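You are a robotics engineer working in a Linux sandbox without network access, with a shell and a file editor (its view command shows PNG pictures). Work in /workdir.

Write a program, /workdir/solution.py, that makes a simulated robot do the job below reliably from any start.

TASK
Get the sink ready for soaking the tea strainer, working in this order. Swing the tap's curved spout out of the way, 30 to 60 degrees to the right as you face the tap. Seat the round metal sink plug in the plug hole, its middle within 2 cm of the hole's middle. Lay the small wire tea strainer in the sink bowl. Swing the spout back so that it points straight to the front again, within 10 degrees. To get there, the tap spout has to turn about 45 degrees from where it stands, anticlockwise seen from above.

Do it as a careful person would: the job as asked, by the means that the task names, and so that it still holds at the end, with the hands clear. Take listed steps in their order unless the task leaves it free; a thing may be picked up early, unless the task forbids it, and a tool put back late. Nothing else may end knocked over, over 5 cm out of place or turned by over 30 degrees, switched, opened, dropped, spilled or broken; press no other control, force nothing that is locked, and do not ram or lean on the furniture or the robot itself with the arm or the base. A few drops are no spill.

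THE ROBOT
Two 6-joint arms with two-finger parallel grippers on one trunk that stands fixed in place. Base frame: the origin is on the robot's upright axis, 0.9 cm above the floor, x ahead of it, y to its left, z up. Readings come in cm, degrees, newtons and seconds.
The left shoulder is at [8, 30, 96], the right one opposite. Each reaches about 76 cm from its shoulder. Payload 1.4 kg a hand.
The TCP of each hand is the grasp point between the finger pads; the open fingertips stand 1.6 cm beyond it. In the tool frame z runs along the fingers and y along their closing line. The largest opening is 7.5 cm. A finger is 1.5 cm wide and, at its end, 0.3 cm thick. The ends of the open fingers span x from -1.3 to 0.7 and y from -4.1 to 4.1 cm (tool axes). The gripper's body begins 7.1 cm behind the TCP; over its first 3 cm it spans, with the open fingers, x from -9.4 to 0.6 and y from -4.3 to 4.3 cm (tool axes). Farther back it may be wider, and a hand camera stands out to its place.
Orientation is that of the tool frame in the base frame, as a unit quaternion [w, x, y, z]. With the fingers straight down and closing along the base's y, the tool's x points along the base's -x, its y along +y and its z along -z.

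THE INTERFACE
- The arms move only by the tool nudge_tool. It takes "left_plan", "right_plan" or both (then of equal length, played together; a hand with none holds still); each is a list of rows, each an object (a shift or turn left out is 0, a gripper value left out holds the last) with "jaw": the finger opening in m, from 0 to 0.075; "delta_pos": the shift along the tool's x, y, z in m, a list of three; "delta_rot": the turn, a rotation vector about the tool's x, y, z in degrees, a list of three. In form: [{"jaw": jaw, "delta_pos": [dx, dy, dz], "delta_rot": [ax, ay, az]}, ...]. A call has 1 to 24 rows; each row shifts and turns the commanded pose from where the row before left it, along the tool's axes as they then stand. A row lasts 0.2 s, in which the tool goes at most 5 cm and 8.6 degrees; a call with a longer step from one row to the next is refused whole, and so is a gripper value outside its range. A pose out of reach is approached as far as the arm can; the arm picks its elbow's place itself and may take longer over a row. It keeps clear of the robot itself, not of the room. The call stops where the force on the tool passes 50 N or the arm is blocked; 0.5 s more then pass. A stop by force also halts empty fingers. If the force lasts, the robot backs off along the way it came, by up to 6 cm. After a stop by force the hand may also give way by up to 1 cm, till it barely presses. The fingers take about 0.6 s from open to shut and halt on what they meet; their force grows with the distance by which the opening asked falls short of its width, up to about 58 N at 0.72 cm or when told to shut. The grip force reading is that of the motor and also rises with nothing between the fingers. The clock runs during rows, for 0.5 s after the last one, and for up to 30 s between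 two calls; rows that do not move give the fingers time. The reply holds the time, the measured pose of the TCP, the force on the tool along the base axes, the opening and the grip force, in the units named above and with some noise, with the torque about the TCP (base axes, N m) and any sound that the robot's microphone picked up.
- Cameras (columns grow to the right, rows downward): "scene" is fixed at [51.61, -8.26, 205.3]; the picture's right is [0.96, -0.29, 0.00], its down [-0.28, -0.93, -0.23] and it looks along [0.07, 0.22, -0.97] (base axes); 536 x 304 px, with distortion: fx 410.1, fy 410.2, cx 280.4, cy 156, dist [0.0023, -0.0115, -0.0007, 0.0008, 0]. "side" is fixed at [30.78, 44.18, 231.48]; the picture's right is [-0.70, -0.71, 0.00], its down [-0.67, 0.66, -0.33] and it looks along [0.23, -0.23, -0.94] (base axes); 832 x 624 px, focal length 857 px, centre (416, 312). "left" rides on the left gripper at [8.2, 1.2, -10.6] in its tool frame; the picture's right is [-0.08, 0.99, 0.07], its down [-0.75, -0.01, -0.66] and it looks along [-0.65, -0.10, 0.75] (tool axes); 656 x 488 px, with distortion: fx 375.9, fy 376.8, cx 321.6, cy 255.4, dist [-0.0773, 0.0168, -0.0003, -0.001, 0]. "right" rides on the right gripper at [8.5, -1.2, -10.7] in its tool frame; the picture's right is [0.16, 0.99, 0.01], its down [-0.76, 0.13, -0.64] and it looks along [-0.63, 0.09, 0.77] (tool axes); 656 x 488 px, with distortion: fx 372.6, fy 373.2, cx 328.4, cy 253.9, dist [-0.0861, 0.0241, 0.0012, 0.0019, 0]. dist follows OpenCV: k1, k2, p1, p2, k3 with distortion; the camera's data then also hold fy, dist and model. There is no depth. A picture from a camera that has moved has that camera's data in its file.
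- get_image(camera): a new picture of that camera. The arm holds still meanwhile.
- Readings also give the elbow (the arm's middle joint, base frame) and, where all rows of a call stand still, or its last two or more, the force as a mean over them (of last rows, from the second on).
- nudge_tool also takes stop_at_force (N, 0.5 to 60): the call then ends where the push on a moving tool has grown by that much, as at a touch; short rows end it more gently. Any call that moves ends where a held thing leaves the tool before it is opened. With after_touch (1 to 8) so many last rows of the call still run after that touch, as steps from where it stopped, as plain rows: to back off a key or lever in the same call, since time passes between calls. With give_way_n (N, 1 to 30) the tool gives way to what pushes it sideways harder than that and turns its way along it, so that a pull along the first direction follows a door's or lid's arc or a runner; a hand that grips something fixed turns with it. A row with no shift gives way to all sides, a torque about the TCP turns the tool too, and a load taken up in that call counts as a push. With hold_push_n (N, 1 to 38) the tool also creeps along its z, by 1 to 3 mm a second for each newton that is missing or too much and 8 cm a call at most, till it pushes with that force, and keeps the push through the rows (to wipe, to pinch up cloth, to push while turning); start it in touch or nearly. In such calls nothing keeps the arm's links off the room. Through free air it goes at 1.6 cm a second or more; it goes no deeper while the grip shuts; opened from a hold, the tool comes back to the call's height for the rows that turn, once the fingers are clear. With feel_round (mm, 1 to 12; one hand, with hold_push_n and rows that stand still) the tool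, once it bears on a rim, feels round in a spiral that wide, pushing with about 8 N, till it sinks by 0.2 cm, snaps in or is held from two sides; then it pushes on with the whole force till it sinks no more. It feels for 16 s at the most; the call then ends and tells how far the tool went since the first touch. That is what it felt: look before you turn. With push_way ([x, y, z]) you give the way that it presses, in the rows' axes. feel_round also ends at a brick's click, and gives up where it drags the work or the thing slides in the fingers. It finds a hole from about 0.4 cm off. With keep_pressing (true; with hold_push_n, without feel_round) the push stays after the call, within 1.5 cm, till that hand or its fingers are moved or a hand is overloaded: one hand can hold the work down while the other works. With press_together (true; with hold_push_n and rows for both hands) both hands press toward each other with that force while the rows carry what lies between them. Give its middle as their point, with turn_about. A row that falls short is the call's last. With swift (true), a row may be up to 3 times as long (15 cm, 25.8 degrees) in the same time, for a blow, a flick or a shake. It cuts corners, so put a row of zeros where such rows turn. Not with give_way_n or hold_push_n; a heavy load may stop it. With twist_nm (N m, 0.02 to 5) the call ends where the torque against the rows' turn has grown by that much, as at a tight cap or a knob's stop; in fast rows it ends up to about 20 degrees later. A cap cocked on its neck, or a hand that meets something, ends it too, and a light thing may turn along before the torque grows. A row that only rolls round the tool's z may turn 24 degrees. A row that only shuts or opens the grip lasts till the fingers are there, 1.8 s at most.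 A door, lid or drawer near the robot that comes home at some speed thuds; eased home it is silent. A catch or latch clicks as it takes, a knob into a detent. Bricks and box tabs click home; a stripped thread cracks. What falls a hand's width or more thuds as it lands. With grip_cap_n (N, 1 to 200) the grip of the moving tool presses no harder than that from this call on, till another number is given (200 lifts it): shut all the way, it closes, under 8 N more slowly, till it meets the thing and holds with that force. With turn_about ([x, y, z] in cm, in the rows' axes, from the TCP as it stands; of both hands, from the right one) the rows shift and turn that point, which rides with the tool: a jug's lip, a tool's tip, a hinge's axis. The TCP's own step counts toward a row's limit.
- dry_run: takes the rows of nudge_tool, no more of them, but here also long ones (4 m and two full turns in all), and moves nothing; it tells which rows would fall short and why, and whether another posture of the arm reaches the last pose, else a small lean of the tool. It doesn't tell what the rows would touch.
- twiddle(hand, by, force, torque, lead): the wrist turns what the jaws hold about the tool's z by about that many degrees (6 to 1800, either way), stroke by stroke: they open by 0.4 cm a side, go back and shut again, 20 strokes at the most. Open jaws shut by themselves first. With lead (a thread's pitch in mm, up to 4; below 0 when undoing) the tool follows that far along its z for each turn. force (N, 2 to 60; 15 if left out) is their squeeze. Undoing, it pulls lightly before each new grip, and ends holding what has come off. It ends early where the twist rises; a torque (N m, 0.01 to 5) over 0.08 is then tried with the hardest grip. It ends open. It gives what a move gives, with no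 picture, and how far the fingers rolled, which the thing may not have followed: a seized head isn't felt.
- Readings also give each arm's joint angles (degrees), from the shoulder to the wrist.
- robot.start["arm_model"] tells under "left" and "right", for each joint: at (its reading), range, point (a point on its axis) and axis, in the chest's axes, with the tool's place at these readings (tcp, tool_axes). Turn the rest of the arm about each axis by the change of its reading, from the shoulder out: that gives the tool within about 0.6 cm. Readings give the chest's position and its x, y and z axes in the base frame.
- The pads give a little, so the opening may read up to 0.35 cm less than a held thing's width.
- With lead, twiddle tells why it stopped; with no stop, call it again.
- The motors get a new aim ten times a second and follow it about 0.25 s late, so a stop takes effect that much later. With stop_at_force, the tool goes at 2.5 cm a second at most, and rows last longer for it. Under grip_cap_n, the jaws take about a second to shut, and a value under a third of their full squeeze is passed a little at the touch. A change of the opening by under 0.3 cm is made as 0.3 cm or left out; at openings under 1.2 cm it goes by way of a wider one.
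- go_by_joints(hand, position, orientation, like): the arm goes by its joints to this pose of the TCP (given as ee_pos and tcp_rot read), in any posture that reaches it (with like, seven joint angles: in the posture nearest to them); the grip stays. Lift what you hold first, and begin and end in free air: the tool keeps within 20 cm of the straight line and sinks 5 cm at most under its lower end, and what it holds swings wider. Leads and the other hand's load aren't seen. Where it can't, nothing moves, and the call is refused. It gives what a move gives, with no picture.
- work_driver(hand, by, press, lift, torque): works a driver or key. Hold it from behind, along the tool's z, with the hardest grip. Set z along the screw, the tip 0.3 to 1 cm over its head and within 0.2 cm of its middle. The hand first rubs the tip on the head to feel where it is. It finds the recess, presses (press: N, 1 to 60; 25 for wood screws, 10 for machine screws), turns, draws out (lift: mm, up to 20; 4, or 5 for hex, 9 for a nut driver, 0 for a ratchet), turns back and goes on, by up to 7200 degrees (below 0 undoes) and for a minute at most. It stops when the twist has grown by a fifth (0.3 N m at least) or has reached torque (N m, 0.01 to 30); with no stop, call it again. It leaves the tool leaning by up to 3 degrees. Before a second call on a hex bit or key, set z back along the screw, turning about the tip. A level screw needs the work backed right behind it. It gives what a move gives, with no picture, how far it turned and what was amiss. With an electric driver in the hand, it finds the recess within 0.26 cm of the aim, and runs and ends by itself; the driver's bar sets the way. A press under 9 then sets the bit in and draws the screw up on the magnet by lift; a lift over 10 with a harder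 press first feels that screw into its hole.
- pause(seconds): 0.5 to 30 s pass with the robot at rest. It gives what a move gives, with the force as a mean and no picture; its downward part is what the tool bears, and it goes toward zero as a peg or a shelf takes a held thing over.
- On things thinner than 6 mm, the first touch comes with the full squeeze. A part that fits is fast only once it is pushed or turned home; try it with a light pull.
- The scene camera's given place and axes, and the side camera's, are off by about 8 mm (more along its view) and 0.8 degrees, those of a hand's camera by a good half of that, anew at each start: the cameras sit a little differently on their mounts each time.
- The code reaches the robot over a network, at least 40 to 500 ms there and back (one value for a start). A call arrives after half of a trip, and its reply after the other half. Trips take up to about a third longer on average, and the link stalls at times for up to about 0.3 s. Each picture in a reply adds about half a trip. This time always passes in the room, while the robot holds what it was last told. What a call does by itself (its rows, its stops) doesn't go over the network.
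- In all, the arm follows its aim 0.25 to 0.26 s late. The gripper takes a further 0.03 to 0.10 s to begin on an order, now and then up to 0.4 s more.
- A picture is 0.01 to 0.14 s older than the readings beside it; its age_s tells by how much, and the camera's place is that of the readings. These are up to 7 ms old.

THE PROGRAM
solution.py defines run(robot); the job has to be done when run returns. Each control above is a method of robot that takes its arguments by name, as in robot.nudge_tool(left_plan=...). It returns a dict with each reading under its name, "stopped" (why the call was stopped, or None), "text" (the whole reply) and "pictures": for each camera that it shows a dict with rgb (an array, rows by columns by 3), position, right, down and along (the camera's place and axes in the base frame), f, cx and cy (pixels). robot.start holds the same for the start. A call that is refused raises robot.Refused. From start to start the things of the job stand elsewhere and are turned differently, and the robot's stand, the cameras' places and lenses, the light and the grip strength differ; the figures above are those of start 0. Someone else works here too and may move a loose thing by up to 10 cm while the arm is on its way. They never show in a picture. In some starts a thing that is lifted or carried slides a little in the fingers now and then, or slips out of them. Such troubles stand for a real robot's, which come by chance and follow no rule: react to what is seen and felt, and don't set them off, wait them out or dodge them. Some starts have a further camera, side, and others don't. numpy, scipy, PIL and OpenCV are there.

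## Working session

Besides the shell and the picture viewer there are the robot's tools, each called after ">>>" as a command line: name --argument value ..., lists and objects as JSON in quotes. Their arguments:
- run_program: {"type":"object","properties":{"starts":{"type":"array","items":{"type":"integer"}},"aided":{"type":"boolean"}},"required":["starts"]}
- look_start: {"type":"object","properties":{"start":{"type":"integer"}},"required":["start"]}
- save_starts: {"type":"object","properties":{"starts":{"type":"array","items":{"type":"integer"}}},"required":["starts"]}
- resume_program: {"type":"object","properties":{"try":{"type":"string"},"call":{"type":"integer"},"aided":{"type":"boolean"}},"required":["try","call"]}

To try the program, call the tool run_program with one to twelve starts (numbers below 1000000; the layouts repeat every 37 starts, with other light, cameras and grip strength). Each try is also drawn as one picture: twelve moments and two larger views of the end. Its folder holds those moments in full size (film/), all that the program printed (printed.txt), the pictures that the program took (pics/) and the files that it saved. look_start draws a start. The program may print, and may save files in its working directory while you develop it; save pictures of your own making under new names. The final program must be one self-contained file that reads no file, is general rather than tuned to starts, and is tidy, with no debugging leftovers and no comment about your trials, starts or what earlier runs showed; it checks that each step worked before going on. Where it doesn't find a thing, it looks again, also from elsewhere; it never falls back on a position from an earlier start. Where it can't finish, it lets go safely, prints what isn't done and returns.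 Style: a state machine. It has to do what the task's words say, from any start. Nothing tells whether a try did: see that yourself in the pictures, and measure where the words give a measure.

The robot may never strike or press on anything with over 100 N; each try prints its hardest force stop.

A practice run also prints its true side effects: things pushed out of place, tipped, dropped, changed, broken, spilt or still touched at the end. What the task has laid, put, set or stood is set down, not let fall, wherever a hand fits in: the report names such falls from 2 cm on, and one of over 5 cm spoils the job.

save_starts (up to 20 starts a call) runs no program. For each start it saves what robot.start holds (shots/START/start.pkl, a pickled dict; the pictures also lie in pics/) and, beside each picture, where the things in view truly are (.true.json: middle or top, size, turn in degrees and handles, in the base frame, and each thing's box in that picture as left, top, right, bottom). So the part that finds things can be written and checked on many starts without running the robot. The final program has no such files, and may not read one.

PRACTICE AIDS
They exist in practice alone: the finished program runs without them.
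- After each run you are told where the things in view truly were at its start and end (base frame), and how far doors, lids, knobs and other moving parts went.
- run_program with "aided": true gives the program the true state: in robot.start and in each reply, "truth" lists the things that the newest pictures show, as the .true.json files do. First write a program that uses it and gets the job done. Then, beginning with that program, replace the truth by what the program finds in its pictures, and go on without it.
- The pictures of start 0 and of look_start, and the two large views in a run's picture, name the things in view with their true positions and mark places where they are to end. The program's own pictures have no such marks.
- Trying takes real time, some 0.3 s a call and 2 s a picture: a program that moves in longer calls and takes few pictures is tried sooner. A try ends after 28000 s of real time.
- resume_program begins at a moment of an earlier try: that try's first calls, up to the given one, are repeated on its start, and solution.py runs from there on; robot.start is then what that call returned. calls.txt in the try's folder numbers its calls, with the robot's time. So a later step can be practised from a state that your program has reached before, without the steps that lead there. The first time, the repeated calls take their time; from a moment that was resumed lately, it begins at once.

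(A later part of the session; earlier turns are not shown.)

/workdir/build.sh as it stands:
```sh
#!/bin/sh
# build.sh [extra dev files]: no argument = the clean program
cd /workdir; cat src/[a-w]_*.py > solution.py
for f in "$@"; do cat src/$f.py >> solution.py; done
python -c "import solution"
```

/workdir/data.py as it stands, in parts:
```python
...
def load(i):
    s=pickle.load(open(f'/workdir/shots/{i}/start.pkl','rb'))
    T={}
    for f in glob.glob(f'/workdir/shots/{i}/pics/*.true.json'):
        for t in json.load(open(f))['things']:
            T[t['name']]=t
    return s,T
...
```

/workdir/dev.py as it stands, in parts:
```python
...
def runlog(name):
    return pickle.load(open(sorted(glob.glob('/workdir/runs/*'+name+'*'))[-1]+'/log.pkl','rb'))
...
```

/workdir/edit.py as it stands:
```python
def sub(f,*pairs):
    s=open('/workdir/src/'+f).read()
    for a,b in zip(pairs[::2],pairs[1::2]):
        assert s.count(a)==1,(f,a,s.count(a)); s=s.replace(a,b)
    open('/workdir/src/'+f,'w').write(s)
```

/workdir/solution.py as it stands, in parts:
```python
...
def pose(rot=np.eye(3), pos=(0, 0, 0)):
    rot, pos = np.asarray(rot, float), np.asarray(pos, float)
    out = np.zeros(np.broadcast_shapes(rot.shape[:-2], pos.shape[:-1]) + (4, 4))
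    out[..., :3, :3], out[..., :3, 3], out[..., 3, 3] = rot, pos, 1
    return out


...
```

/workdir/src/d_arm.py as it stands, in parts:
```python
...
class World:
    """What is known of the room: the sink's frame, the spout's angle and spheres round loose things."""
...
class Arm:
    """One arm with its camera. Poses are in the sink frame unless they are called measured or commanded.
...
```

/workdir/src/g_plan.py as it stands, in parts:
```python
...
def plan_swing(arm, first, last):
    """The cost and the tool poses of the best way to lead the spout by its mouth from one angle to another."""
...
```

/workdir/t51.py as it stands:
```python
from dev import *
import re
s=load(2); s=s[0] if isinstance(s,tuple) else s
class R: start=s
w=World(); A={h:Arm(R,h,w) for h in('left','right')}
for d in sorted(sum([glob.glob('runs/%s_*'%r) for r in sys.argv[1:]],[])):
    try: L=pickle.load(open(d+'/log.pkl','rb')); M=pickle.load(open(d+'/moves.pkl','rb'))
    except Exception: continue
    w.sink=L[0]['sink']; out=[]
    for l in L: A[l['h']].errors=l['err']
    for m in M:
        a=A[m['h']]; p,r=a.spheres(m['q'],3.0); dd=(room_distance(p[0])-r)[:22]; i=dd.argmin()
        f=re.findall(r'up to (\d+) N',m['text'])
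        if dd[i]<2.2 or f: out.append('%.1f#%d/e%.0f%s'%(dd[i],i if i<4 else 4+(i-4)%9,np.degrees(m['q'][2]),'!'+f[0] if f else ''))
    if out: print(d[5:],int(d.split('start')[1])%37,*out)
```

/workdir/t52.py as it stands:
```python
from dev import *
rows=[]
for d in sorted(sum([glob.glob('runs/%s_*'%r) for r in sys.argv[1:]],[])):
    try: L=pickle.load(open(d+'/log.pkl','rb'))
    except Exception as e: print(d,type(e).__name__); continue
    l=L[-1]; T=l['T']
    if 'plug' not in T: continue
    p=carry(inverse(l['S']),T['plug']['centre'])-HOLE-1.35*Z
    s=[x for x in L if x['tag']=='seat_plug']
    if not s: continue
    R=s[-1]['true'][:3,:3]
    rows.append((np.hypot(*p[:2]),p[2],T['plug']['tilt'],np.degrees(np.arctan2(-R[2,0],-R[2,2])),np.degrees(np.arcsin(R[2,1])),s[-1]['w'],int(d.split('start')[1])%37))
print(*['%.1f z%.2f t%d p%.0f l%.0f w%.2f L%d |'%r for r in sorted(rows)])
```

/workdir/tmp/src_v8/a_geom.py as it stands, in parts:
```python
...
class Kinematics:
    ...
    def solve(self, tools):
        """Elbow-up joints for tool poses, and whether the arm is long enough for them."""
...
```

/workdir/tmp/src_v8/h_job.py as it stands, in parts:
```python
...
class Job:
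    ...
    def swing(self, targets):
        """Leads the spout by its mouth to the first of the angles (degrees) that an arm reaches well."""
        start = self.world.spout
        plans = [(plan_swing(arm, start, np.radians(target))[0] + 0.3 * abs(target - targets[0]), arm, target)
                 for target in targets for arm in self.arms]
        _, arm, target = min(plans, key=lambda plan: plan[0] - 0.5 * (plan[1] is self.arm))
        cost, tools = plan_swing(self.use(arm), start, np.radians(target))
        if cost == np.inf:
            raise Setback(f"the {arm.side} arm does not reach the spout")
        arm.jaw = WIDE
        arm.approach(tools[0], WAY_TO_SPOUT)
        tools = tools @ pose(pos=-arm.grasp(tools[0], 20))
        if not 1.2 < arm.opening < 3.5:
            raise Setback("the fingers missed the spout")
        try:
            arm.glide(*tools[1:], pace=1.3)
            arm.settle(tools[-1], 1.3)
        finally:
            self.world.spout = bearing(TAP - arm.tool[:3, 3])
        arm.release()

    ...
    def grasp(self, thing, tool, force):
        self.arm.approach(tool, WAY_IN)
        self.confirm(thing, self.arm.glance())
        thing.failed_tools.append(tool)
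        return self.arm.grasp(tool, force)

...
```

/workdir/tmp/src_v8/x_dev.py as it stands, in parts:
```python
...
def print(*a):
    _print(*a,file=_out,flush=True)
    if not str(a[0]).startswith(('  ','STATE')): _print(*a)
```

>>> run_program --starts '[3043,3036,3111,3044,3045,3046,3047,3048]' --aided true

```text
start 3043: the program ran to its end; ended at 318 s after 113 calls; force stops 0; side effects: none; picture: runs/056_start3043/film.png
truly, at the start (base frame, cm): tap spout middle [79.8, 24.1, 118.7], turned to 0.0 degrees (shut 0.0, open 60.0); plug middle [75.7, 32.0, 75.8], turned -153.0 degrees; kitchen sink plug hole top [67.1, 24.7, 74.5], turned -93.0 degrees; tea strainer middle [60.2, -13.9, 93.8], turned -52.0 degrees; sink bowl inside top [64.1, 24.9, 74.5], turned -93.0 degrees; sponge middle [39.7, -23.4, 93.1]; dish cloth middle [49.3, -62.5, 91.5], its own corners [[33.4, -46.9, 91.5], [33.8, -77.2, 91.6], [64.2, -77.4, 91.5], [63.8, -47.2, 91.5]], 100% lying open; dish brush middle [56.6, -34.8, 93.4], turned -2.0 degrees; top sink unit drawer middle [53.3, -52.7, 79.1], slid to 0.0 (shut 0.0, open 47.5)
truly, at the end (base frame, cm): tap spout middle [79.8, 23.7, 118.7], turned to 2.9 degrees (shut 0.0, open 60.0); plug middle [67.2, 24.7, 75.8], turned -121.0 degrees; kitchen sink plug hole top [67.1, 24.7, 74.5], turned -93.0 degrees; tea strainer middle [56.8, 25.7, 76.8], turned -103.0 degrees; sink bowl inside top [64.1, 24.9, 74.5], turned -93.0 degrees; sponge middle [39.7, -23.4, 93.1]; dish brush middle [56.6, -34.8, 93.4], turned -2.0 degrees
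truly, parts that move: tap spout turns from 0 (shut) to 60 (open) degrees: 0 at the start, -3.3 to 45.5 on the way, 2.9 at the end; top sink unit drawer slides from 0 (shut) to 475 (open) mm: 0 at the start, 0 to 0 on the way, 0 at the end; tap lever turns from 0 (shut) to 40 (open) degrees: 0 at the start, 0 to 0 on the way, 0 at the end; left sink unit sink cupboard door turns from 0 (shut) to 94 (open) degrees: 0 at the start, 0 to 0 on the way, 0 at the end; right sink unit sink cupboard door turns from 0 (shut) to 94 (open) degrees: 0 at the start, 0 to 0 on the way, 0 at the end
Setback in take_plug: the plug does not show where it was
Done.

start 3036: the program ran to its end; ended at 348 s after 111 calls; force stops 0; side effects: none; picture: runs/056_start3036/film.png
truly, at the start (base frame, cm): tap spout middle [83.5, 25.3, 119.2], turned to 0.0 degrees (shut 0.0, open 60.0); plug middle [74.3, 26.3, 76.3], turned 71.0 degrees; kitchen sink plug hole top [70.8, 26.3, 75.0], turned -95.0 degrees; tea strainer middle [65.7, -11.3, 94.3], turned -34.0 degrees; sink bowl inside top [67.8, 26.6, 75.0], turned -95.0 degrees; dish cloth middle [50.1, -60.2, 92.1], its own corners [[34.8, -44.2, 92.1], [34.2, -74.4, 92.1], [64.5, -75.7, 92.1], [65.2, -45.4, 92.1]], 100% lying open; dish brush middle [52.0, -31.3, 94.0], turned 36.0 degrees; sponge middle [45.7, -17.5, 93.6]; top sink unit drawer middle [54.5, -50.6, 79.6], slid to 0.0 (shut 0.0, open 47.5)
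truly, at the end (base frame, cm): tap spout middle [83.4, 24.7, 119.2], turned to 4.5 degrees (shut 0.0, open 60.0); plug middle [70.9, 26.3, 76.3], turned 41.0 degrees; kitchen sink plug hole top [70.8, 26.3, 75.0], turned -95.0 degrees; tea strainer middle [64.0, 18.3, 77.4], turned -55.0 degrees; sink bowl inside top [67.8, 26.6, 75.0], turned -95.0 degrees; sponge middle [45.7, -17.5, 93.6]; dish brush middle [52.0, -31.3, 94.0], turned 36.0 degrees
truly, parts that move: tap spout turns from 0 (shut) to 60 (open) degrees: 0 at the start, 0 to 44.8 on the way, 4.5 at the end; top sink unit drawer slides from 0 (shut) to 475 (open) mm: 0 at the start, 0 to 0 on the way, 0 at the end; tap lever turns from 0 (shut) to 40 (open) degrees: 0 at the start, 0 to 0 on the way, 0 at the end
Setback in swing_away: the left arm does not reach
Done.

start 3111: the program ran to its end; ended at 366 s after 120 calls; force stops 0; side effects: none; picture: runs/056_start3111/film.png
truly, at the start (base frame, cm): tap spout middle [75.1, -56.3, 117.6], turned to 0.0 degrees (shut 0.0, open 60.0); plug middle [79.6, -33.9, 74.7], turned 170.0 degrees; kitchen sink plug hole top [66.7, -46.6, 73.4], turned -139.0 degrees; tea strainer middle [32.2, -72.9, 92.7], turned -98.0 degrees; sink bowl inside top [64.8, -44.4, 73.4], turned -139.0 degrees; sponge middle [16.8, -68.8, 92.0]; dish brush middle [10.2, -81.0, 92.4], turned -55.0 degrees; washing-up liquid bottle middle [35.2, -88.0, 100.3], turned 172.0 degrees; bottle cap middle [35.2, -88.0, 109.7], turned 172.0 degrees
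truly, at the end (base frame, cm): tap spout middle [74.7, -56.5, 117.6], turned to 3.2 degrees (shut 0.0, open 60.0); plug middle [66.9, -46.5, 74.7], turned 128.0 degrees; kitchen sink plug hole top [66.7, -46.6, 73.4], turned -139.0 degrees; tea strainer middle [58.0, -55.1, 75.8], turned -49.0 degrees; sink bowl inside top [64.8, -44.4, 73.4], turned -139.0 degrees
truly, parts that move: tap spout turns from 0 (shut) to 60 (open) degrees: 0 at the start, -0.7 to 42.8 on the way, 3.2 at the end; tap lever turns from 0 (shut) to 40 (open) degrees: 0 at the start, 0 to 0 on the way, 0 at the end; left sink unit sink cupboard door turns from 0 (shut) to 94 (open) degrees: 0 at the start, 0 to 0 on the way, 0 at the end; top sink unit drawer slides from 0 (shut) to 475 (open) mm: 0 at the start, 0 to 0 on the way, 0 at the end; right sink unit sink cupboard door turns from 0 (shut) to 94 (open) degrees: 0 at the start, 0 to 0 on the way, 0 at the end
Done.

start 3044: the program ran to its end; ended at 250 s after 84 calls; force stops 0; side effects: none; picture: runs/056_start3044/film.png
truly, at the start (base frame, cm): tap spout middle [77.2, 15.9, 117.4], turned to 0.0 degrees (shut 0.0, open 60.0); plug middle [73.1, 23.3, 74.5], turned 101.0 degrees; kitchen sink plug hole top [64.5, 16.3, 73.1], turned -92.0 degrees; tea strainer middle [58.7, -23.0, 92.5], turned 131.0 degrees; sink bowl inside top [61.5, 16.4, 73.1], turned -92.0 degrees; sponge middle [38.6, -27.7, 91.8]; dish brush middle [54.5, -49.7, 92.1], turned 0.0 degrees; dish cloth middle [48.2, -71.2, 90.2], its own corners [[32.1, -55.9, 90.2], [33.0, -86.2, 90.2], [63.4, -85.9, 90.2], [62.5, -55.6, 90.2]], 100% lying open; top sink unit drawer middle [52.1, -61.3, 77.8], slid to 0.0 (shut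 0.0, open 47.5)
truly, at the end (base frame, cm): tap spout middle [77.2, 15.7, 117.4], turned to 1.6 degrees (shut 0.0, open 60.0); plug middle [64.3, 16.0, 74.5], turned 47.0 degrees; kitchen sink plug hole top [64.5, 16.3, 73.1], turned -92.0 degrees; tea strainer middle [62.1, 5.9, 75.5], turned -162.0 degrees; sink bowl inside top [61.5, 16.4, 73.1], turned -92.0 degrees; sponge middle [38.6, -27.7, 91.8]
truly, parts that move: tap spout turns from 0 (shut) to 60 (open) degrees: 0 at the start, -0.7 to 46.5 on the way, 1.6 at the end; top sink unit drawer slides from 0 (shut) to 475 (open) mm: 0 at the start, 0 to 0 on the way, 0 at the end; tap lever turns from 0 (shut) to 40 (open) degrees: 0 at the start, 0 to 0 on the way, 0 at the end
Done.

start 3045: the program ran to its end; ended at 249 s after 89 calls; force stops 0; side effects: none; picture: runs/056_start3045/film.png
truly, at the start (base frame, cm): tap spout middle [76.6, 18.1, 118.7], turned to 0.0 degrees (shut 0.0, open 60.0); plug middle [64.4, 26.3, 75.8], turned -46.0 degrees; kitchen sink plug hole top [63.9, 17.8, 74.5], turned -89.0 degrees; tea strainer middle [63.4, -25.3, 93.8], turned -111.0 degrees; sink bowl inside top [60.9, 17.7, 74.5], turned -89.0 degrees; sponge middle [43.0, -27.6, 93.1]; dish brush middle [59.4, -42.9, 93.4], turned 9.0 degrees; dish cloth middle [52.4, -70.4, 91.5], its own corners [[35.5, -56.1, 91.6], [38.0, -86.2, 91.6], [68.3, -84.3, 91.6], [65.8, -54.1, 91.6]], 100% lying open; top sink unit drawer middle [55.7, -60.4, 79.1], slid to 0.0 (shut 0.0, open 47.5)
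truly, at the end (base frame, cm): tap spout middle [76.6, 17.7, 118.7], turned to 2.6 degrees (shut 0.0, open 60.0); plug middle [63.9, 17.7, 76.0], turned -130.0 degrees; kitchen sink plug hole top [63.9, 17.8, 74.5], turned -89.0 degrees; tea strainer middle [52.5, 14.1, 76.8], turned -108.0 degrees; sink bowl inside top [60.9, 17.7, 74.5], turned -89.0 degrees; sponge middle [43.0, -27.6, 93.1]
truly, parts that move: tap spout turns from 0 (shut) to 60 (open) degrees: 0 at the start, -0.4 to 45.3 on the way, 2.6 at the end; top sink unit drawer slides from 0 (shut) to 475 (open) mm: 0 at the start, 0 to 0 on the way, 0 at the end; tap lever turns from 0 (shut) to 40 (open) degrees: 0 at the start, 0 to 0 on the way, 0 at the end; right sink unit sink cupboard door turns from 0 (shut) to 94 (open) degrees: 0 at the start, 0 to 0 on the way, 0 at the end; left sink unit sink cupboard door turns from 0 (shut) to 94 (open) degrees: 0 at the start, 0 to 0 on the way, 0 at the end
Done.

start 3046: the program ran to its end; ended at 275 s after 96 calls; force stops 0; side effects: none; picture: runs/056_start3046/film.png
truly, at the start (base frame, cm): tap spout middle [79.1, 30.0, 119.0], turned to 0.0 degrees (shut 0.0, open 60.0); plug middle [55.5, 39.5, 76.1], turned 7.0 degrees; kitchen sink plug hole top [66.4, 29.4, 74.8], turned -88.0 degrees; tea strainer middle [62.1, -6.6, 94.2], turned 102.0 degrees; sink bowl inside top [63.4, 29.3, 74.8], turned -88.0 degrees; sponge middle [49.2, -22.7, 93.4]; dish cloth middle [56.8, -59.1, 91.9], its own corners [[39.6, -45.1, 91.9], [42.8, -75.2, 91.9], [73.1, -72.5, 91.9], [69.9, -42.5, 91.9]], 100% lying open; dish brush middle [60.3, -32.2, 93.8], turned 14.0 degrees; top sink unit drawer middle [59.9,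 -48.9, 79.5], slid to 0.0 (shut 0.0, open 47.5)
truly, at the end (base frame, cm): tap spout middle [79.1, 29.6, 119.0], turned to 2.5 degrees (shut 0.0, open 60.0); plug middle [66.7, 29.6, 76.2], turned 108.0 degrees; kitchen sink plug hole top [66.4, 29.4, 74.8], turned -88.0 degrees; tea strainer middle [68.8, 41.7, 77.2], turned -173.0 degrees; sink bowl inside top [63.4, 29.3, 74.8], turned -88.0 degrees; sponge middle [49.2, -22.7, 93.4]; dish brush middle [60.3, -32.2, 93.8], turned 14.0 degrees
truly, parts that move: tap spout turns from 0 (shut) to 60 (open) degrees: 0 at the start, -0.9 to 46 on the way, 2.5 at the end; top sink unit drawer slides from 0 (shut) to 475 (open) mm: 0 at the start, 0 to 0 on the way, 0 at the end; tap lever turns from 0 (shut) to 40 (open) degrees: 0 at the start, 0 to 0 on the way, 0 at the end; left sink unit sink cupboard door turns from 0 (shut) to 94 (open) degrees: 0 at the start, 0 to 0 on the way, 0 at the end; right sink unit sink cupboard door turns from 0 (shut) to 94 (open) degrees: 0 at the start, 0 to 0 on the way, 0 at the end
Setback in take_plug: the plug does not show where it was
Done.

start 3047: the program ran to its end; ended at 276 s after 85 calls; force stops 0; side effects: none; picture: runs/056_start3047/film.png
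truly, at the start (base frame, cm): tap spout middle [78.2, 17.9, 118.0], turned to 0.0 degrees (shut 0.0, open 60.0); plug middle [66.9, 28.4, 75.1], turned -140.0 degrees; kitchen sink plug hole top [65.5, 17.5, 73.8], turned -88.0 degrees; tea strainer middle [64.9, -20.5, 93.1], turned -49.0 degrees; sink bowl inside top [62.5, 17.4, 73.8], turned -88.0 degrees; sponge middle [41.7, -30.0, 92.4]; dish brush middle [55.9, -47.8, 92.7], turned 18.0 degrees; dish cloth middle [54.6, -70.8, 90.8], its own corners [[37.6, -56.5, 90.8], [40.3, -86.7, 90.9], [70.6, -84.5, 90.8], [67.9, -54.4, 90.8]], 100% lying open; top sink unit drawer middle [57.8, -60.7, 78.4], slid to 0.0 (shut 0.0, open 47.5)
truly, at the end (base frame, cm): tap spout middle [78.2, 17.5, 118.0], turned to 2.6 degrees (shut 0.0, open 60.0); plug middle [65.3, 17.4, 75.1], turned -153.0 degrees; kitchen sink plug hole top [65.5, 17.5, 73.8], turned -88.0 degrees; tea strainer middle [61.0, 4.8, 76.1], turned 5.0 degrees; sink bowl inside top [62.5, 17.4, 73.8], turned -88.0 degrees; sponge middle [41.7, -30.0, 92.4]; dish brush middle [55.9, -47.8, 92.7], turned 18.0 degrees
truly, parts that move: tap spout turns from 0 (shut) to 60 (open) degrees: 0 at the start, 0 to 45.8 on the way, 2.6 at the end; top sink unit drawer slides from 0 (shut) to 475 (open) mm: 0 at the start, 0 to 0 on the way, 0 at the end; tap lever turns from 0 (shut) to 40 (open) degrees: 0 at the start, 0 to 0 on the way, 0 at the end; right sink unit sink cupboard door turns from 0 (shut) to 94 (open) degrees: 0 at the start, 0 to 0 on the way, 0 at the end
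Done.

start 3048: the program ran to its end; ended at 277 s after 98 calls; force stops 0; side effects: none; picture: runs/056_start3048/film.png
truly, at the start (base frame, cm): tap spout middle [81.2, 15.4, 117.7], turned to 0.0 degrees (shut 0.0, open 60.0); plug middle [68.3, 13.6, 74.9], turned -85.0 degrees; kitchen sink plug hole top [68.5, 15.9, 73.5], turned -92.0 degrees; tea strainer middle [56.6, -13.9, 92.9], turned 176.0 degrees; sink bowl inside top [65.5, 16.0, 73.5], turned -92.0 degrees; sponge middle [49.7, -33.1, 92.1]; dish brush middle [58.1, -39.9, 92.5], turned 24.0 degrees; dish cloth middle [51.8, -71.5, 90.6], its own corners [[35.8, -56.2, 90.6], [36.5, -86.4, 90.6], [66.9, -86.3, 90.6], [66.2, -56.0, 90.6]], 100% lying open; top sink unit drawer middle [55.7, -61.7, 78.2], slid to 0.0 (shut 0.0, open 47.5)
truly, at the end (base frame, cm): tap spout middle [81.2, 15.0, 117.7], turned to 2.9 degrees (shut 0.0, open 60.0); plug middle [68.6, 15.9, 75.0], turned -91.0 degrees; kitchen sink plug hole top [68.5, 15.9, 73.5], turned -92.0 degrees; tea strainer middle [67.3, 3.8, 75.9], turned 161.0 degrees; sink bowl inside top [65.5, 16.0, 73.5], turned -92.0 degrees; sponge middle [49.7, -33.1, 92.1]; dish brush middle [58.1, -39.9, 92.5], turned 24.0 degrees
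truly, parts that move: tap spout turns from 0 (shut) to 60 (open) degrees: 0 at the start, -2 to 45.1 on the way, 2.9 at the end; top sink unit drawer slides from 0 (shut) to 475 (open) mm: 0 at the start, 0 to 0 on the way, 0 at the end; tap lever turns from 0 (shut) to 40 (open) degrees: 0 at the start, 0 to 0 on the way, 0 at the end; right sink unit sink cupboard door turns from 0 (shut) to 94 (open) degrees: 0 at the start, 0 to 0 on the way, 0 at the end
Setback in swing_away: the left arm does not reach
Done.
```

```bash
cd /workdir && export OMP_NUM_THREADS=1 OPENBLAS_NUM_THREADS=1; python chk.py 056 | grep -v "^   " | cut -c1-200; python t52.py 056; python t51.py 056;  for d in runs/056_*; do grep -A4 "STATE press_plug" $d/trace.txt | grep "glide" | sed 's/.*t[0-9][0-9]* //; s/ lag.* w / w/' | tr '\n' '|'; echo; done; sed -n '1,/STATE find_plug/p' runs/056_start3048/trace.txt | cut -c1-130
```

```text
3036 KA!AApTSPpstLstLscBB sink 1.20(1) 0.97(1) look>=0.46 cl 1.9 S glide F 13 s travel w 2.24 2.26 2.1 1.2 0.3 1.74 2.2
3043 KAApT!pTSPpstLstLscBB sink 1.19(1) 1.04(2) look>=0.42 cl 1.0 S glide F 16 T travel w 2.2 2.03 1.15 0.32 1.73 2.23
3044 KAApTSPpstLscBB sink 1.05(2) 1.21(1) look>=0.46 cl 1.3 L release F 13 p travel w 2.2 1.9 1.22 1.75 2.2
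3045 KAApTSPpstLscBB sink 1.17(3) 1.25(1) look>=0.37 cl 0.6 L release F 15 S release w 2.18 1.92 1.22 1.73 2.27
3046 KAApT!pTSPpstLscBB sink 0.92(2) 1.28(1) look>=0.52 cl 2.1 B release F 14 P settle w 2.27 1.98 1.22 0.61 2.23
3047 KAApTSPpstLscBB sink 1.03(3) 1.16(1) look>=0.37 cl 1.5 t settle F 14 A glide w 2.27 1.91 1.24 0.57 2.18
3048 KA!AApTSPpstLscBB sink 1.11(2) 1.09(1) look>=0.40 cl 2.0 A set_jaw F 16 c travel w 2.21 2.22 1.9 1.22 0.48 2.27
3111 KAApTDpTSPpTSPpstLscBB sink 1.09(1) 1.10(2) look>=0.46 cl 0.5 D settle F 11 S glide w 2.21 2.09 1.96 1.36 1.93 1.27 1.75 2.21
0.1 z0.15 t1 p36 l1 w1.92 L11 | 0.1 z0.15 t1 p38 l-0 w1.90 L14 | 0.1 z-0.05 t0 p48 l14 w2.02 L9 | 0.1 z-0.05 t0 p49 l12 w2.08 L2 | 0.2 z-0.05 t0 p36 l1 w1.93 L3 | 0.2 z-0.05 t0 p31 l-0 w1.91 L13 | 0.3 z0.05 t0 p36 l-1 w1.98 L12 | 0.4 z0.05 t0 p43 l-1 w1.90 L10 |
056_start3045 11 2.1#4/e47 2.0#4/e48
056_start3111 3 1.0#4/e46 0.4#6/e26 0.4#6/e25 0.3#6/e25 0.5#6/e25
[2.6 0.4 4.5] y-45 p51 l13 w1.2 0.0 cl3.5 |[3.7 0.5 4.4] y-45 p52 l16 w1.2 0.0 cl3.1 |
[ 2.4 -0.8  4.2] y28 p51 l13 w1.15 0.1 cl2.6 |[ 2.7 -0.7  3.9] y28 p51 l13 w1.15 0.3 cl2.2 |
[2.3 0.6 4.1] y-60 p44 l-0 w1.22 0.1 cl4.3 |[2.3 0.6 4.1] y-59 p44 l-0 w1.22 0.0 cl4.1 |
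[2.7 0.4 4.5] y-60 p36 l-0 w1.22 0.0 cl5.9 |[2.9 0.4 4.5] y-59 p37 l-0 w1.22 0.0 cl5.9 |
[ 2.5 -0.2  4.5] y12 p37 l-0 w1.22 0.0 cl4.0 |[ 2.9 -0.2  4.3] y12 p37 l0 w1.22 0.1 cl4.3 |
[2.7 0.1 4.3] y-12 p31 l0 w1.24 0.1 cl3.9 |[2.8 0.1 4.3] y-12 p31 l0 w1.24 0.0 cl4.0 |
[2.4 0.2 4.4] y-18 p40 l-0 w1.22 0.2 cl4.2 |[3.  0.1 4.3] y-18 p41 l0 w1.22 0.0 cl4.7 |
[ 2.4 -0.   4. ] y5 p48 l-7 w1.36 0.0 cl3.5 |[3.  0.  3.1] y5 p49 l-6 w1.36 0.1 cl2.3 |[ 2.6 -0.1  4.6] y36 p36 l-0 w1.27 0.0 cl6.2 |[ 2.7 -0.   4.2] y36 p36 l-0 w1.27 0.1 cl6.0 |
STATE find_sink
   sink 1.11(2)
   sink 1.09(1)
STATE swing_away
     travel l t8 [-34.1   5.8  45. ] y-13 p38 l-17 lag [-0.1 -0.1  0.6] F [-0.  0. -2.] w 7.5 0.0 cl12.8 
   look 0 1.00 [-33.1   5.4  44.3] y-14 p37 l-17
     travel l t10 [-20.3   0.7  46.1] y-6 p46 l-15 lag [ 0.2 -0.1  0. ] F [-3.  1. -5.] w 7.5 0.1 cl13.4 
   look 1 0.94 [-20.4   0.7  46. ] y-6 p46 l-15
   FOUND spout 0.30 -0.5 truth 0.0
     travel l t18 [ 0.9  5.  38.7] y-55 p111 l0 lag [ 0.1  0.2 -0.8] F [ 1. -0.  2.] w 7.5 0.0 cl8.6 
     settle l t21 [ 2.8  2.6 39. ] y-56 p110 l0 lag [ 0.3 -0.2 -0.5] F [-8.  0. -1.] w 7.5 0.0 cl5.7 
     settle l t24 [ 4.9 -0.5 40.4] y-56 p110 l0 lag [ 0.3 -0.1 -0.5] F [-9. -0. -1.] w 7.5 0.0 cl2.4 
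     set_jaw l t28 [ 4.9 -0.9 40.2] y-56 p110 l0 lag [ 0.4  0.3 -0.3] F [1. 0. 2.] w 2.21 20.7 cl2.0 
Setback in swing_away: the left arm does not reach
STATE swing_away
     release l t30 [ 4.9 -0.8 40.1] y-56 p110 l0 lag [ 0.3  0.2 -0.2] F [-8. -0. -1.] w 7.46 0.1 cl2.8 
     release l t33 [ 1.5  4.7 37.3] y-56 p110 l-0 lag [-0.4  0.2  0.8] F [ 6.  1. -0.] w 7.46 0.1 cl8.8 
     travel l t40 [-16.6   0.9  41.3] y9 p45 l-14 lag [-0.3  0.   0.4] F [ 2.  1. -1.] w 7.46 0.0 cl13.2 
   look 2 0.94 [-16.5   0.9  41.2] y9 p45 l-14
   FOUND spout 0.39 -1.0 truth -1.2
     travel l t47 [ 1.   5.4 38.3] y-56 p110 l0 lag [ 0.1 -0.1 -0.4] F [-3. -1.  1.] w 7.46 0.1 cl8.8 
     settle l t50 [ 2.9  2.6 39. ] y-56 p110 l-0 lag [ 0.3 -0.1 -0.4] F [-8.  0. -0.] w 7.46 0.1 cl5.5 
     settle l t52 [ 4.8 -0.3 40.3] y-56 p110 l0 lag [ 0.5 -0.1 -0.4] F [-8. -0.  0.] w 7.46 0.1 cl2.5 
     set_jaw l t56 [ 4.9 -0.6 40.2] y-57 p110 l1 lag [ 0.4  0.2 -0.3] F [ 3. -0.  1.] w 2.22 16.6 cl2.3 
     glide l t64 [ 11.  -13.9  40.4] y-10 p111 l-1 lag [ 0.3  0.1 -0.5] F [ 5. -2.  1.] w 2.21 16.9 cl6.8 
     release l t66 [ 11.1 -13.8  40.1] y-11 p111 l-1 lag [ 0.2  0.1 -0.2] F [-3.  1.  0.] w 7.49 0.1 cl2.7 
     release l t71 [  4.7 -12.8  37. ] y-10 p109 l-1 lag [-0.3  0.1  1.3] F [ 6. -2. -1.] w 7.49 0.0 cl8.7 
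STATE swing_away
     travel l t75 [ -7.8 -13.   48. ] y26 p40 l-75 lag [-0.3  0.3  0.2] F [ 4. -2.  3.] w 7.49 0.1 cl12.6 
   look 3 0.91 [ -7.8 -13.   47.7] y25 p40 l-75
   FOUND spout 0.47 44.5 truth 44.9
STATE find_plug
```

```bash
cd /workdir && export OMP_NUM_THREADS=1 OPENBLAS_NUM_THREADS=1 && sed -n '/^class Kinematics/,$p' src/a_geom.py; cat > t56.py <<'E'
from dev import *
for name in ('056_start3048','056_start3036'):
    L=runlog(name); l=L[1]; lay=int(name.split('start')[1])%37
    M=pickle.load(open('runs/'+name+'/moves.pkl','rb'))
    s=load(lay); s=s[0] if isinstance(s,tuple) else s
    class R: start=s
    w=World(); w.sink=l['sink']; w.spout=l['found'][0][1]; w.loose=l['loose']
    a=Arm(R,l['h'],w); a.errors=l['err']; a.camera=l['cam']
    c,T=plan_swing(a,w.spout,np.radians(45)); q,room=a.solve(np.array(T))
    print(name,c,np.degrees(a.kin.limits.T)); print(np.c_[np.degrees(q),np.degrees(room)].round(0))
    print([np.degrees(m['q']).round(0) for m in M if m['jaw']==0][0])
E
python t56.py
```

```text
class Kinematics:
    """One arm: a yaw, three pitches, a wrist yaw and a roll, read from the robot's own arm model."""

    USED = [0, 1, 3, 4, 5, 6]

    def __init__(self, model, chest):
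        self.at = np.radians(model["at"])[self.USED]
        self.limits = np.radians(model["range"])[self.USED]
        self.axes = unit(np.array(model["axis"])[self.USED])
        self.points = np.array(model["point"])[self.USED] + chest
        tool_rot = Rotation.from_matrix(np.array(model["tool_axes"]).T).as_matrix()
        self.tool = pose(tool_rot, np.array(model["tcp"]) + chest)
        foot, shoulder, elbow, wrist, yaw_point, roll_point = self.points
        centre = roll_point + self.axes[5] * ((yaw_point - roll_point) @ self.axes[5])
        self.foot = foot
        self.centre_in_tool = carry(inverse(self.tool), centre)
        ahead = np.cross(self.axes[1], Z)
        self.heading = np.arctan2(ahead[1], ahead[0])
        self.shoulder = np.array([(shoulder - foot) @ ahead, shoulder[2]])
        spans = np.array([elbow - shoulder, wrist - elbow, centre - wrist])
        self.lengths = np.hypot(spans @ ahead, spans[:, 2])
        self.pitches = np.arctan2(spans @ ahead, spans[:, 2]) % (2 * np.pi)
        self.limits[2, 0] = self.at[2] - (self.pitches[1] - self.pitches[0]) + 0.03

    def links(self, joints):
        """How each link has moved from the model's posture: (postures, 6, 4, 4)."""
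        joints = np.atleast_2d(joints)
        frames, frame = [], np.eye(4)
        for k in range(6):
            rot = turn(self.axes[k], joints[:, k] - self.at[k])
            frame = frame @ pose(rot, self.points[k] - rot @ self.points[k])
            frames.append(frame)
        return np.stack(frames, 1)

    def forward(self, joints):
        return self.links(joints)[:, 5] @ self.tool

    def solve(self, tools):
        """Elbow-up joints for tool poses, and whether the arm is long enough for them."""
        tools = tools.reshape(-1, 4, 4)
        rot = tools[:, :3, :3]
        centre = rot @ self.centre_in_tool + tools[:, :3, 3]
        ahead = unit((centre - self.foot) * [1, 1, 0])
        hand = np.arctan2((rot[:, :, 2] * ahead).sum(1), rot[:, 2, 2])
        upper, fore, last = self.lengths
        out = ((centre - self.foot) * ahead).sum(1) - self.shoulder[0] - last * np.sin(hand)
        up = centre[:, 2] - self.shoulder[1] - last * np.cos(hand)
        span = np.hypot(out, up)
        bend = np.arccos(np.clip((span ** 2 - upper ** 2 - fore ** 2) / (2 * upper * fore), -1, 1))
        first = np.arctan2(out, up) - np.arctan2(fore * np.sin(bend), upper + fore * np.cos(bend))
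        pitches = np.stack([first, first + bend, hand], 1) - self.pitches
        change = np.zeros((len(tools), 6))
        change[:, 0] = (np.arctan2(ahead[:, 1], ahead[:, 0]) - self.heading) * self.axes[0, 2]
        change[:, 1:4] = np.diff(pitches, axis=1, prepend=0)
        arm = turn(self.axes[0], change[:, 0]) @ turn(self.axes[1], pitches[:, 2])
        rest = arm.transpose(0, 2, 1) @ rot @ self.tool[:3, :3].T
        for k, probe in ((4, self.axes[5]), (5, self.axes[4])):
            moved = rest @ probe
            change[:, k] = np.arctan2(moved @ np.cross(self.axes[k], probe), moved @ probe)
            rest = turn(self.axes[k], -change[:, k]) @ rest
        middle = self.limits.mean(1)
        joints = (self.at + change - middle + np.pi) % (2 * np.pi) - np.pi + middle
        return joints, span < upper + fore

    def effects(self, joints):
        """How fast the TCP shifts and turns with each joint: (postures, 6, joints)."""
        tools = self.forward(joints)
        return np.stack([twist(tools, self.forward(joints + step)) for step in 1e-4 * np.eye(6)], -1) / 1e-4

    def room(self, joints):
        return np.minimum(joints - self.limits[:, 0], self.limits[:, 1] - joints).min(-1)
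056_start3048 2.331458904701181 [[-148.    -88.     15.47  -88.      2.   -118.  ]
 [ 173.    118.    175.     88.    178.    118.  ]]
[[ -1.  64.  40. -55.  33.  36.  25.]
 [  2.  56.  52. -53.  39.  28.  35.]
 [  4.  52.  59. -51.  46.  22.  37.]
 [  7.  50.  63. -49.  53.  17.  39.]
 [ 10.  49.  64. -47.  60.  13.  41.]
 [ 13.  49.  63. -45.  67.  10.  43.]
 [ 16.  51.  60. -43.  75.   7.  45.]
 [ 18.  53.  55. -40.  82.   4.  40.]
 [ 21.  58.  47. -36.  89.   1.  31.]
 [ 23.  65.  32. -29.  96.  -1.  17.]]
[  0.  57.  51. -54.  37.  29.]
056_start3036 1.6890037920906185 [[-148.    -88.     15.48  -88.      2.   -118.  ]
 [ 173.    118.    175.     88.    178.    118.  ]]
[[ -8.  62.  44. -51.  43.  33.  29.]
 [ -6.  56.  55. -51.  49.  27.  37.]
 [ -3.  52.  61. -50.  56.  22.  38.]
 [  0.  50.  64. -49.  63.  17.  39.]
 [  3.  49.  66. -48.  70.  13.  40.]
 [  6.  49.  65. -46.  77.   9.  42.]
 [  9.  51.  61. -44.  85.   6.  44.]
 [ 12.  54.  56. -42.  92.   3.  40.]
 [ 15.  59.  47. -38.  99.  -1.  31.]
 [ 17.  68.  29. -30. 105.  -4.  13.]]
[ -8.  63.  42. -50.  43.  33.]
```

```bash
cd /workdir && export OMP_NUM_THREADS=1 OPENBLAS_NUM_THREADS=1 && cat > tmp/e1.py <<'E'
from edit import sub
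sub('h_job.py','''        tools = tools @ pose(pos=-arm.grasp(tools[0], 20))
''','''        across, _, short = arm.grasp(tools[0], 20)
        tools = tools @ pose(pos=(-across, 0, -max(short, 0)))
''')
E
PYTHONPATH=. python tmp/e1.py && ./build.sh && awk 'length>120' solution.py; echo BUILD_OK; cp solution.py tmp/clean_057.py; sed -n 1,112p solution.py
```

```text
BUILD_OK
"""Gets the sink ready for soaking the tea strainer.

A state machine (Job) swings the spout away, seats the plug, lays the strainer in the bowl and swings the spout back,
and looks at the outcome of each step before it goes on. Things are found by matching their outlines to the edges in
the pictures; the sink's outline in the same pictures tells each hand where it truly is.
"""

from collections import Counter
from dataclasses import dataclass
from enum import Enum, auto
from itertools import chain

import cv2
import numpy as np
from scipy import ndimage
from scipy.linalg import block_diag
from scipy.sparse import csgraph
from scipy.spatial import KDTree
from scipy.spatial.transform import Rotation


# ---------------------------------------------------------------- geometry (cm, radians)

def unit(v):
    v = np.asarray(v, float)
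    return v / np.maximum(np.linalg.norm(v, axis=-1, keepdims=True), 1e-12)


def turn(axis, angle):
    """Rotation matrices about one axis, for one angle or many."""
    return Rotation.from_rotvec(np.multiply.outer(angle, unit(axis))).as_matrix()


def pose(rot=np.eye(3), pos=(0, 0, 0)):
    rot, pos = np.asarray(rot, float), np.asarray(pos, float)
    out = np.zeros(np.broadcast_shapes(rot.shape[:-2], pos.shape[:-1]) + (4, 4))
    out[..., :3, :3], out[..., :3, 3], out[..., 3, 3] = rot, pos, 1
    return out


def inverse(frame):
    return np.linalg.inv(frame)


def carry(frame, points):
    return np.asarray(points, float) @ frame[:3, :3].T + frame[:3, 3]


def shifted(frame, by):
    return pose(frame[..., :3, :3], frame[..., :3, 3] + np.asarray(by, float))


def rotvec(rot):
    return Rotation.from_matrix(rot).as_rotvec()


def small_pose(six):
    return pose(Rotation.from_rotvec(six[..., 3:]).as_matrix(), six[..., :3])


def twist(first, last):
    """The shift and the rotation vector that lead from one pose to another, along the outer axes."""
    swing = last[..., :3, :3] @ np.swapaxes(first[..., :3, :3], -1, -2)
    return np.concatenate([(last - first)[..., :3, 3], rotvec(swing)], -1)


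def between(first, last, shares):
    """Poses on the straight way from one pose to another."""
    shares = np.asarray(shares, float)[:, None]
    swing = rotvec(first[:3, :3].T @ last[:3, :3])
    rots = first[:3, :3] @ Rotation.from_rotvec(shares * swing).as_matrix()
    return pose(rots, first[:3, 3] + shares * (last[:3, 3] - first[:3, 3]))


def gap(first, last):
    """Distance (cm) and angle (degrees) between two poses."""
    far, angle = np.linalg.norm(twist(first, last).reshape(2, 3), axis=1)
    return far, np.degrees(angle)


def resampled(rows, marks, wanted):
    """Rows that belong to rising marks, interpolated at the wanted marks."""
    return np.stack([np.interp(wanted, marks, column) for column in rows.T], 1)


def grid(*axes):
    return np.stack([a.ravel() for a in np.meshgrid(*axes, indexing="ij")], 1).astype(float)


X, Y, Z = np.eye(3)


def level_pose(x, y, z, yaw):
    return pose(turn(Z, yaw), np.stack(np.broadcast_arrays(x, y, z), -1))


def attitude(yaw, pitch, lean=0.0):
    """Tool rotations: the fingers pitched out from straight down toward yaw, their closing line leaned off level."""
    return turn(Z, yaw) @ turn(Y, -pitch) @ np.diag([-1.0, 1, -1]) @ turn(X, lean)


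def bearing(direction):
    return np.arctan2(direction[..., 1], direction[..., 0])


def pitched(tools, outward, angle):
    """Tool poses with the fingers pitched farther out toward a direction."""
    return pose(turn(np.cross(outward, Z), angle) @ tools[..., :3, :3], tools[..., :3, 3])


def backed(tools, back, up):
    """Tool poses drawn back along the fingers and raised."""
```

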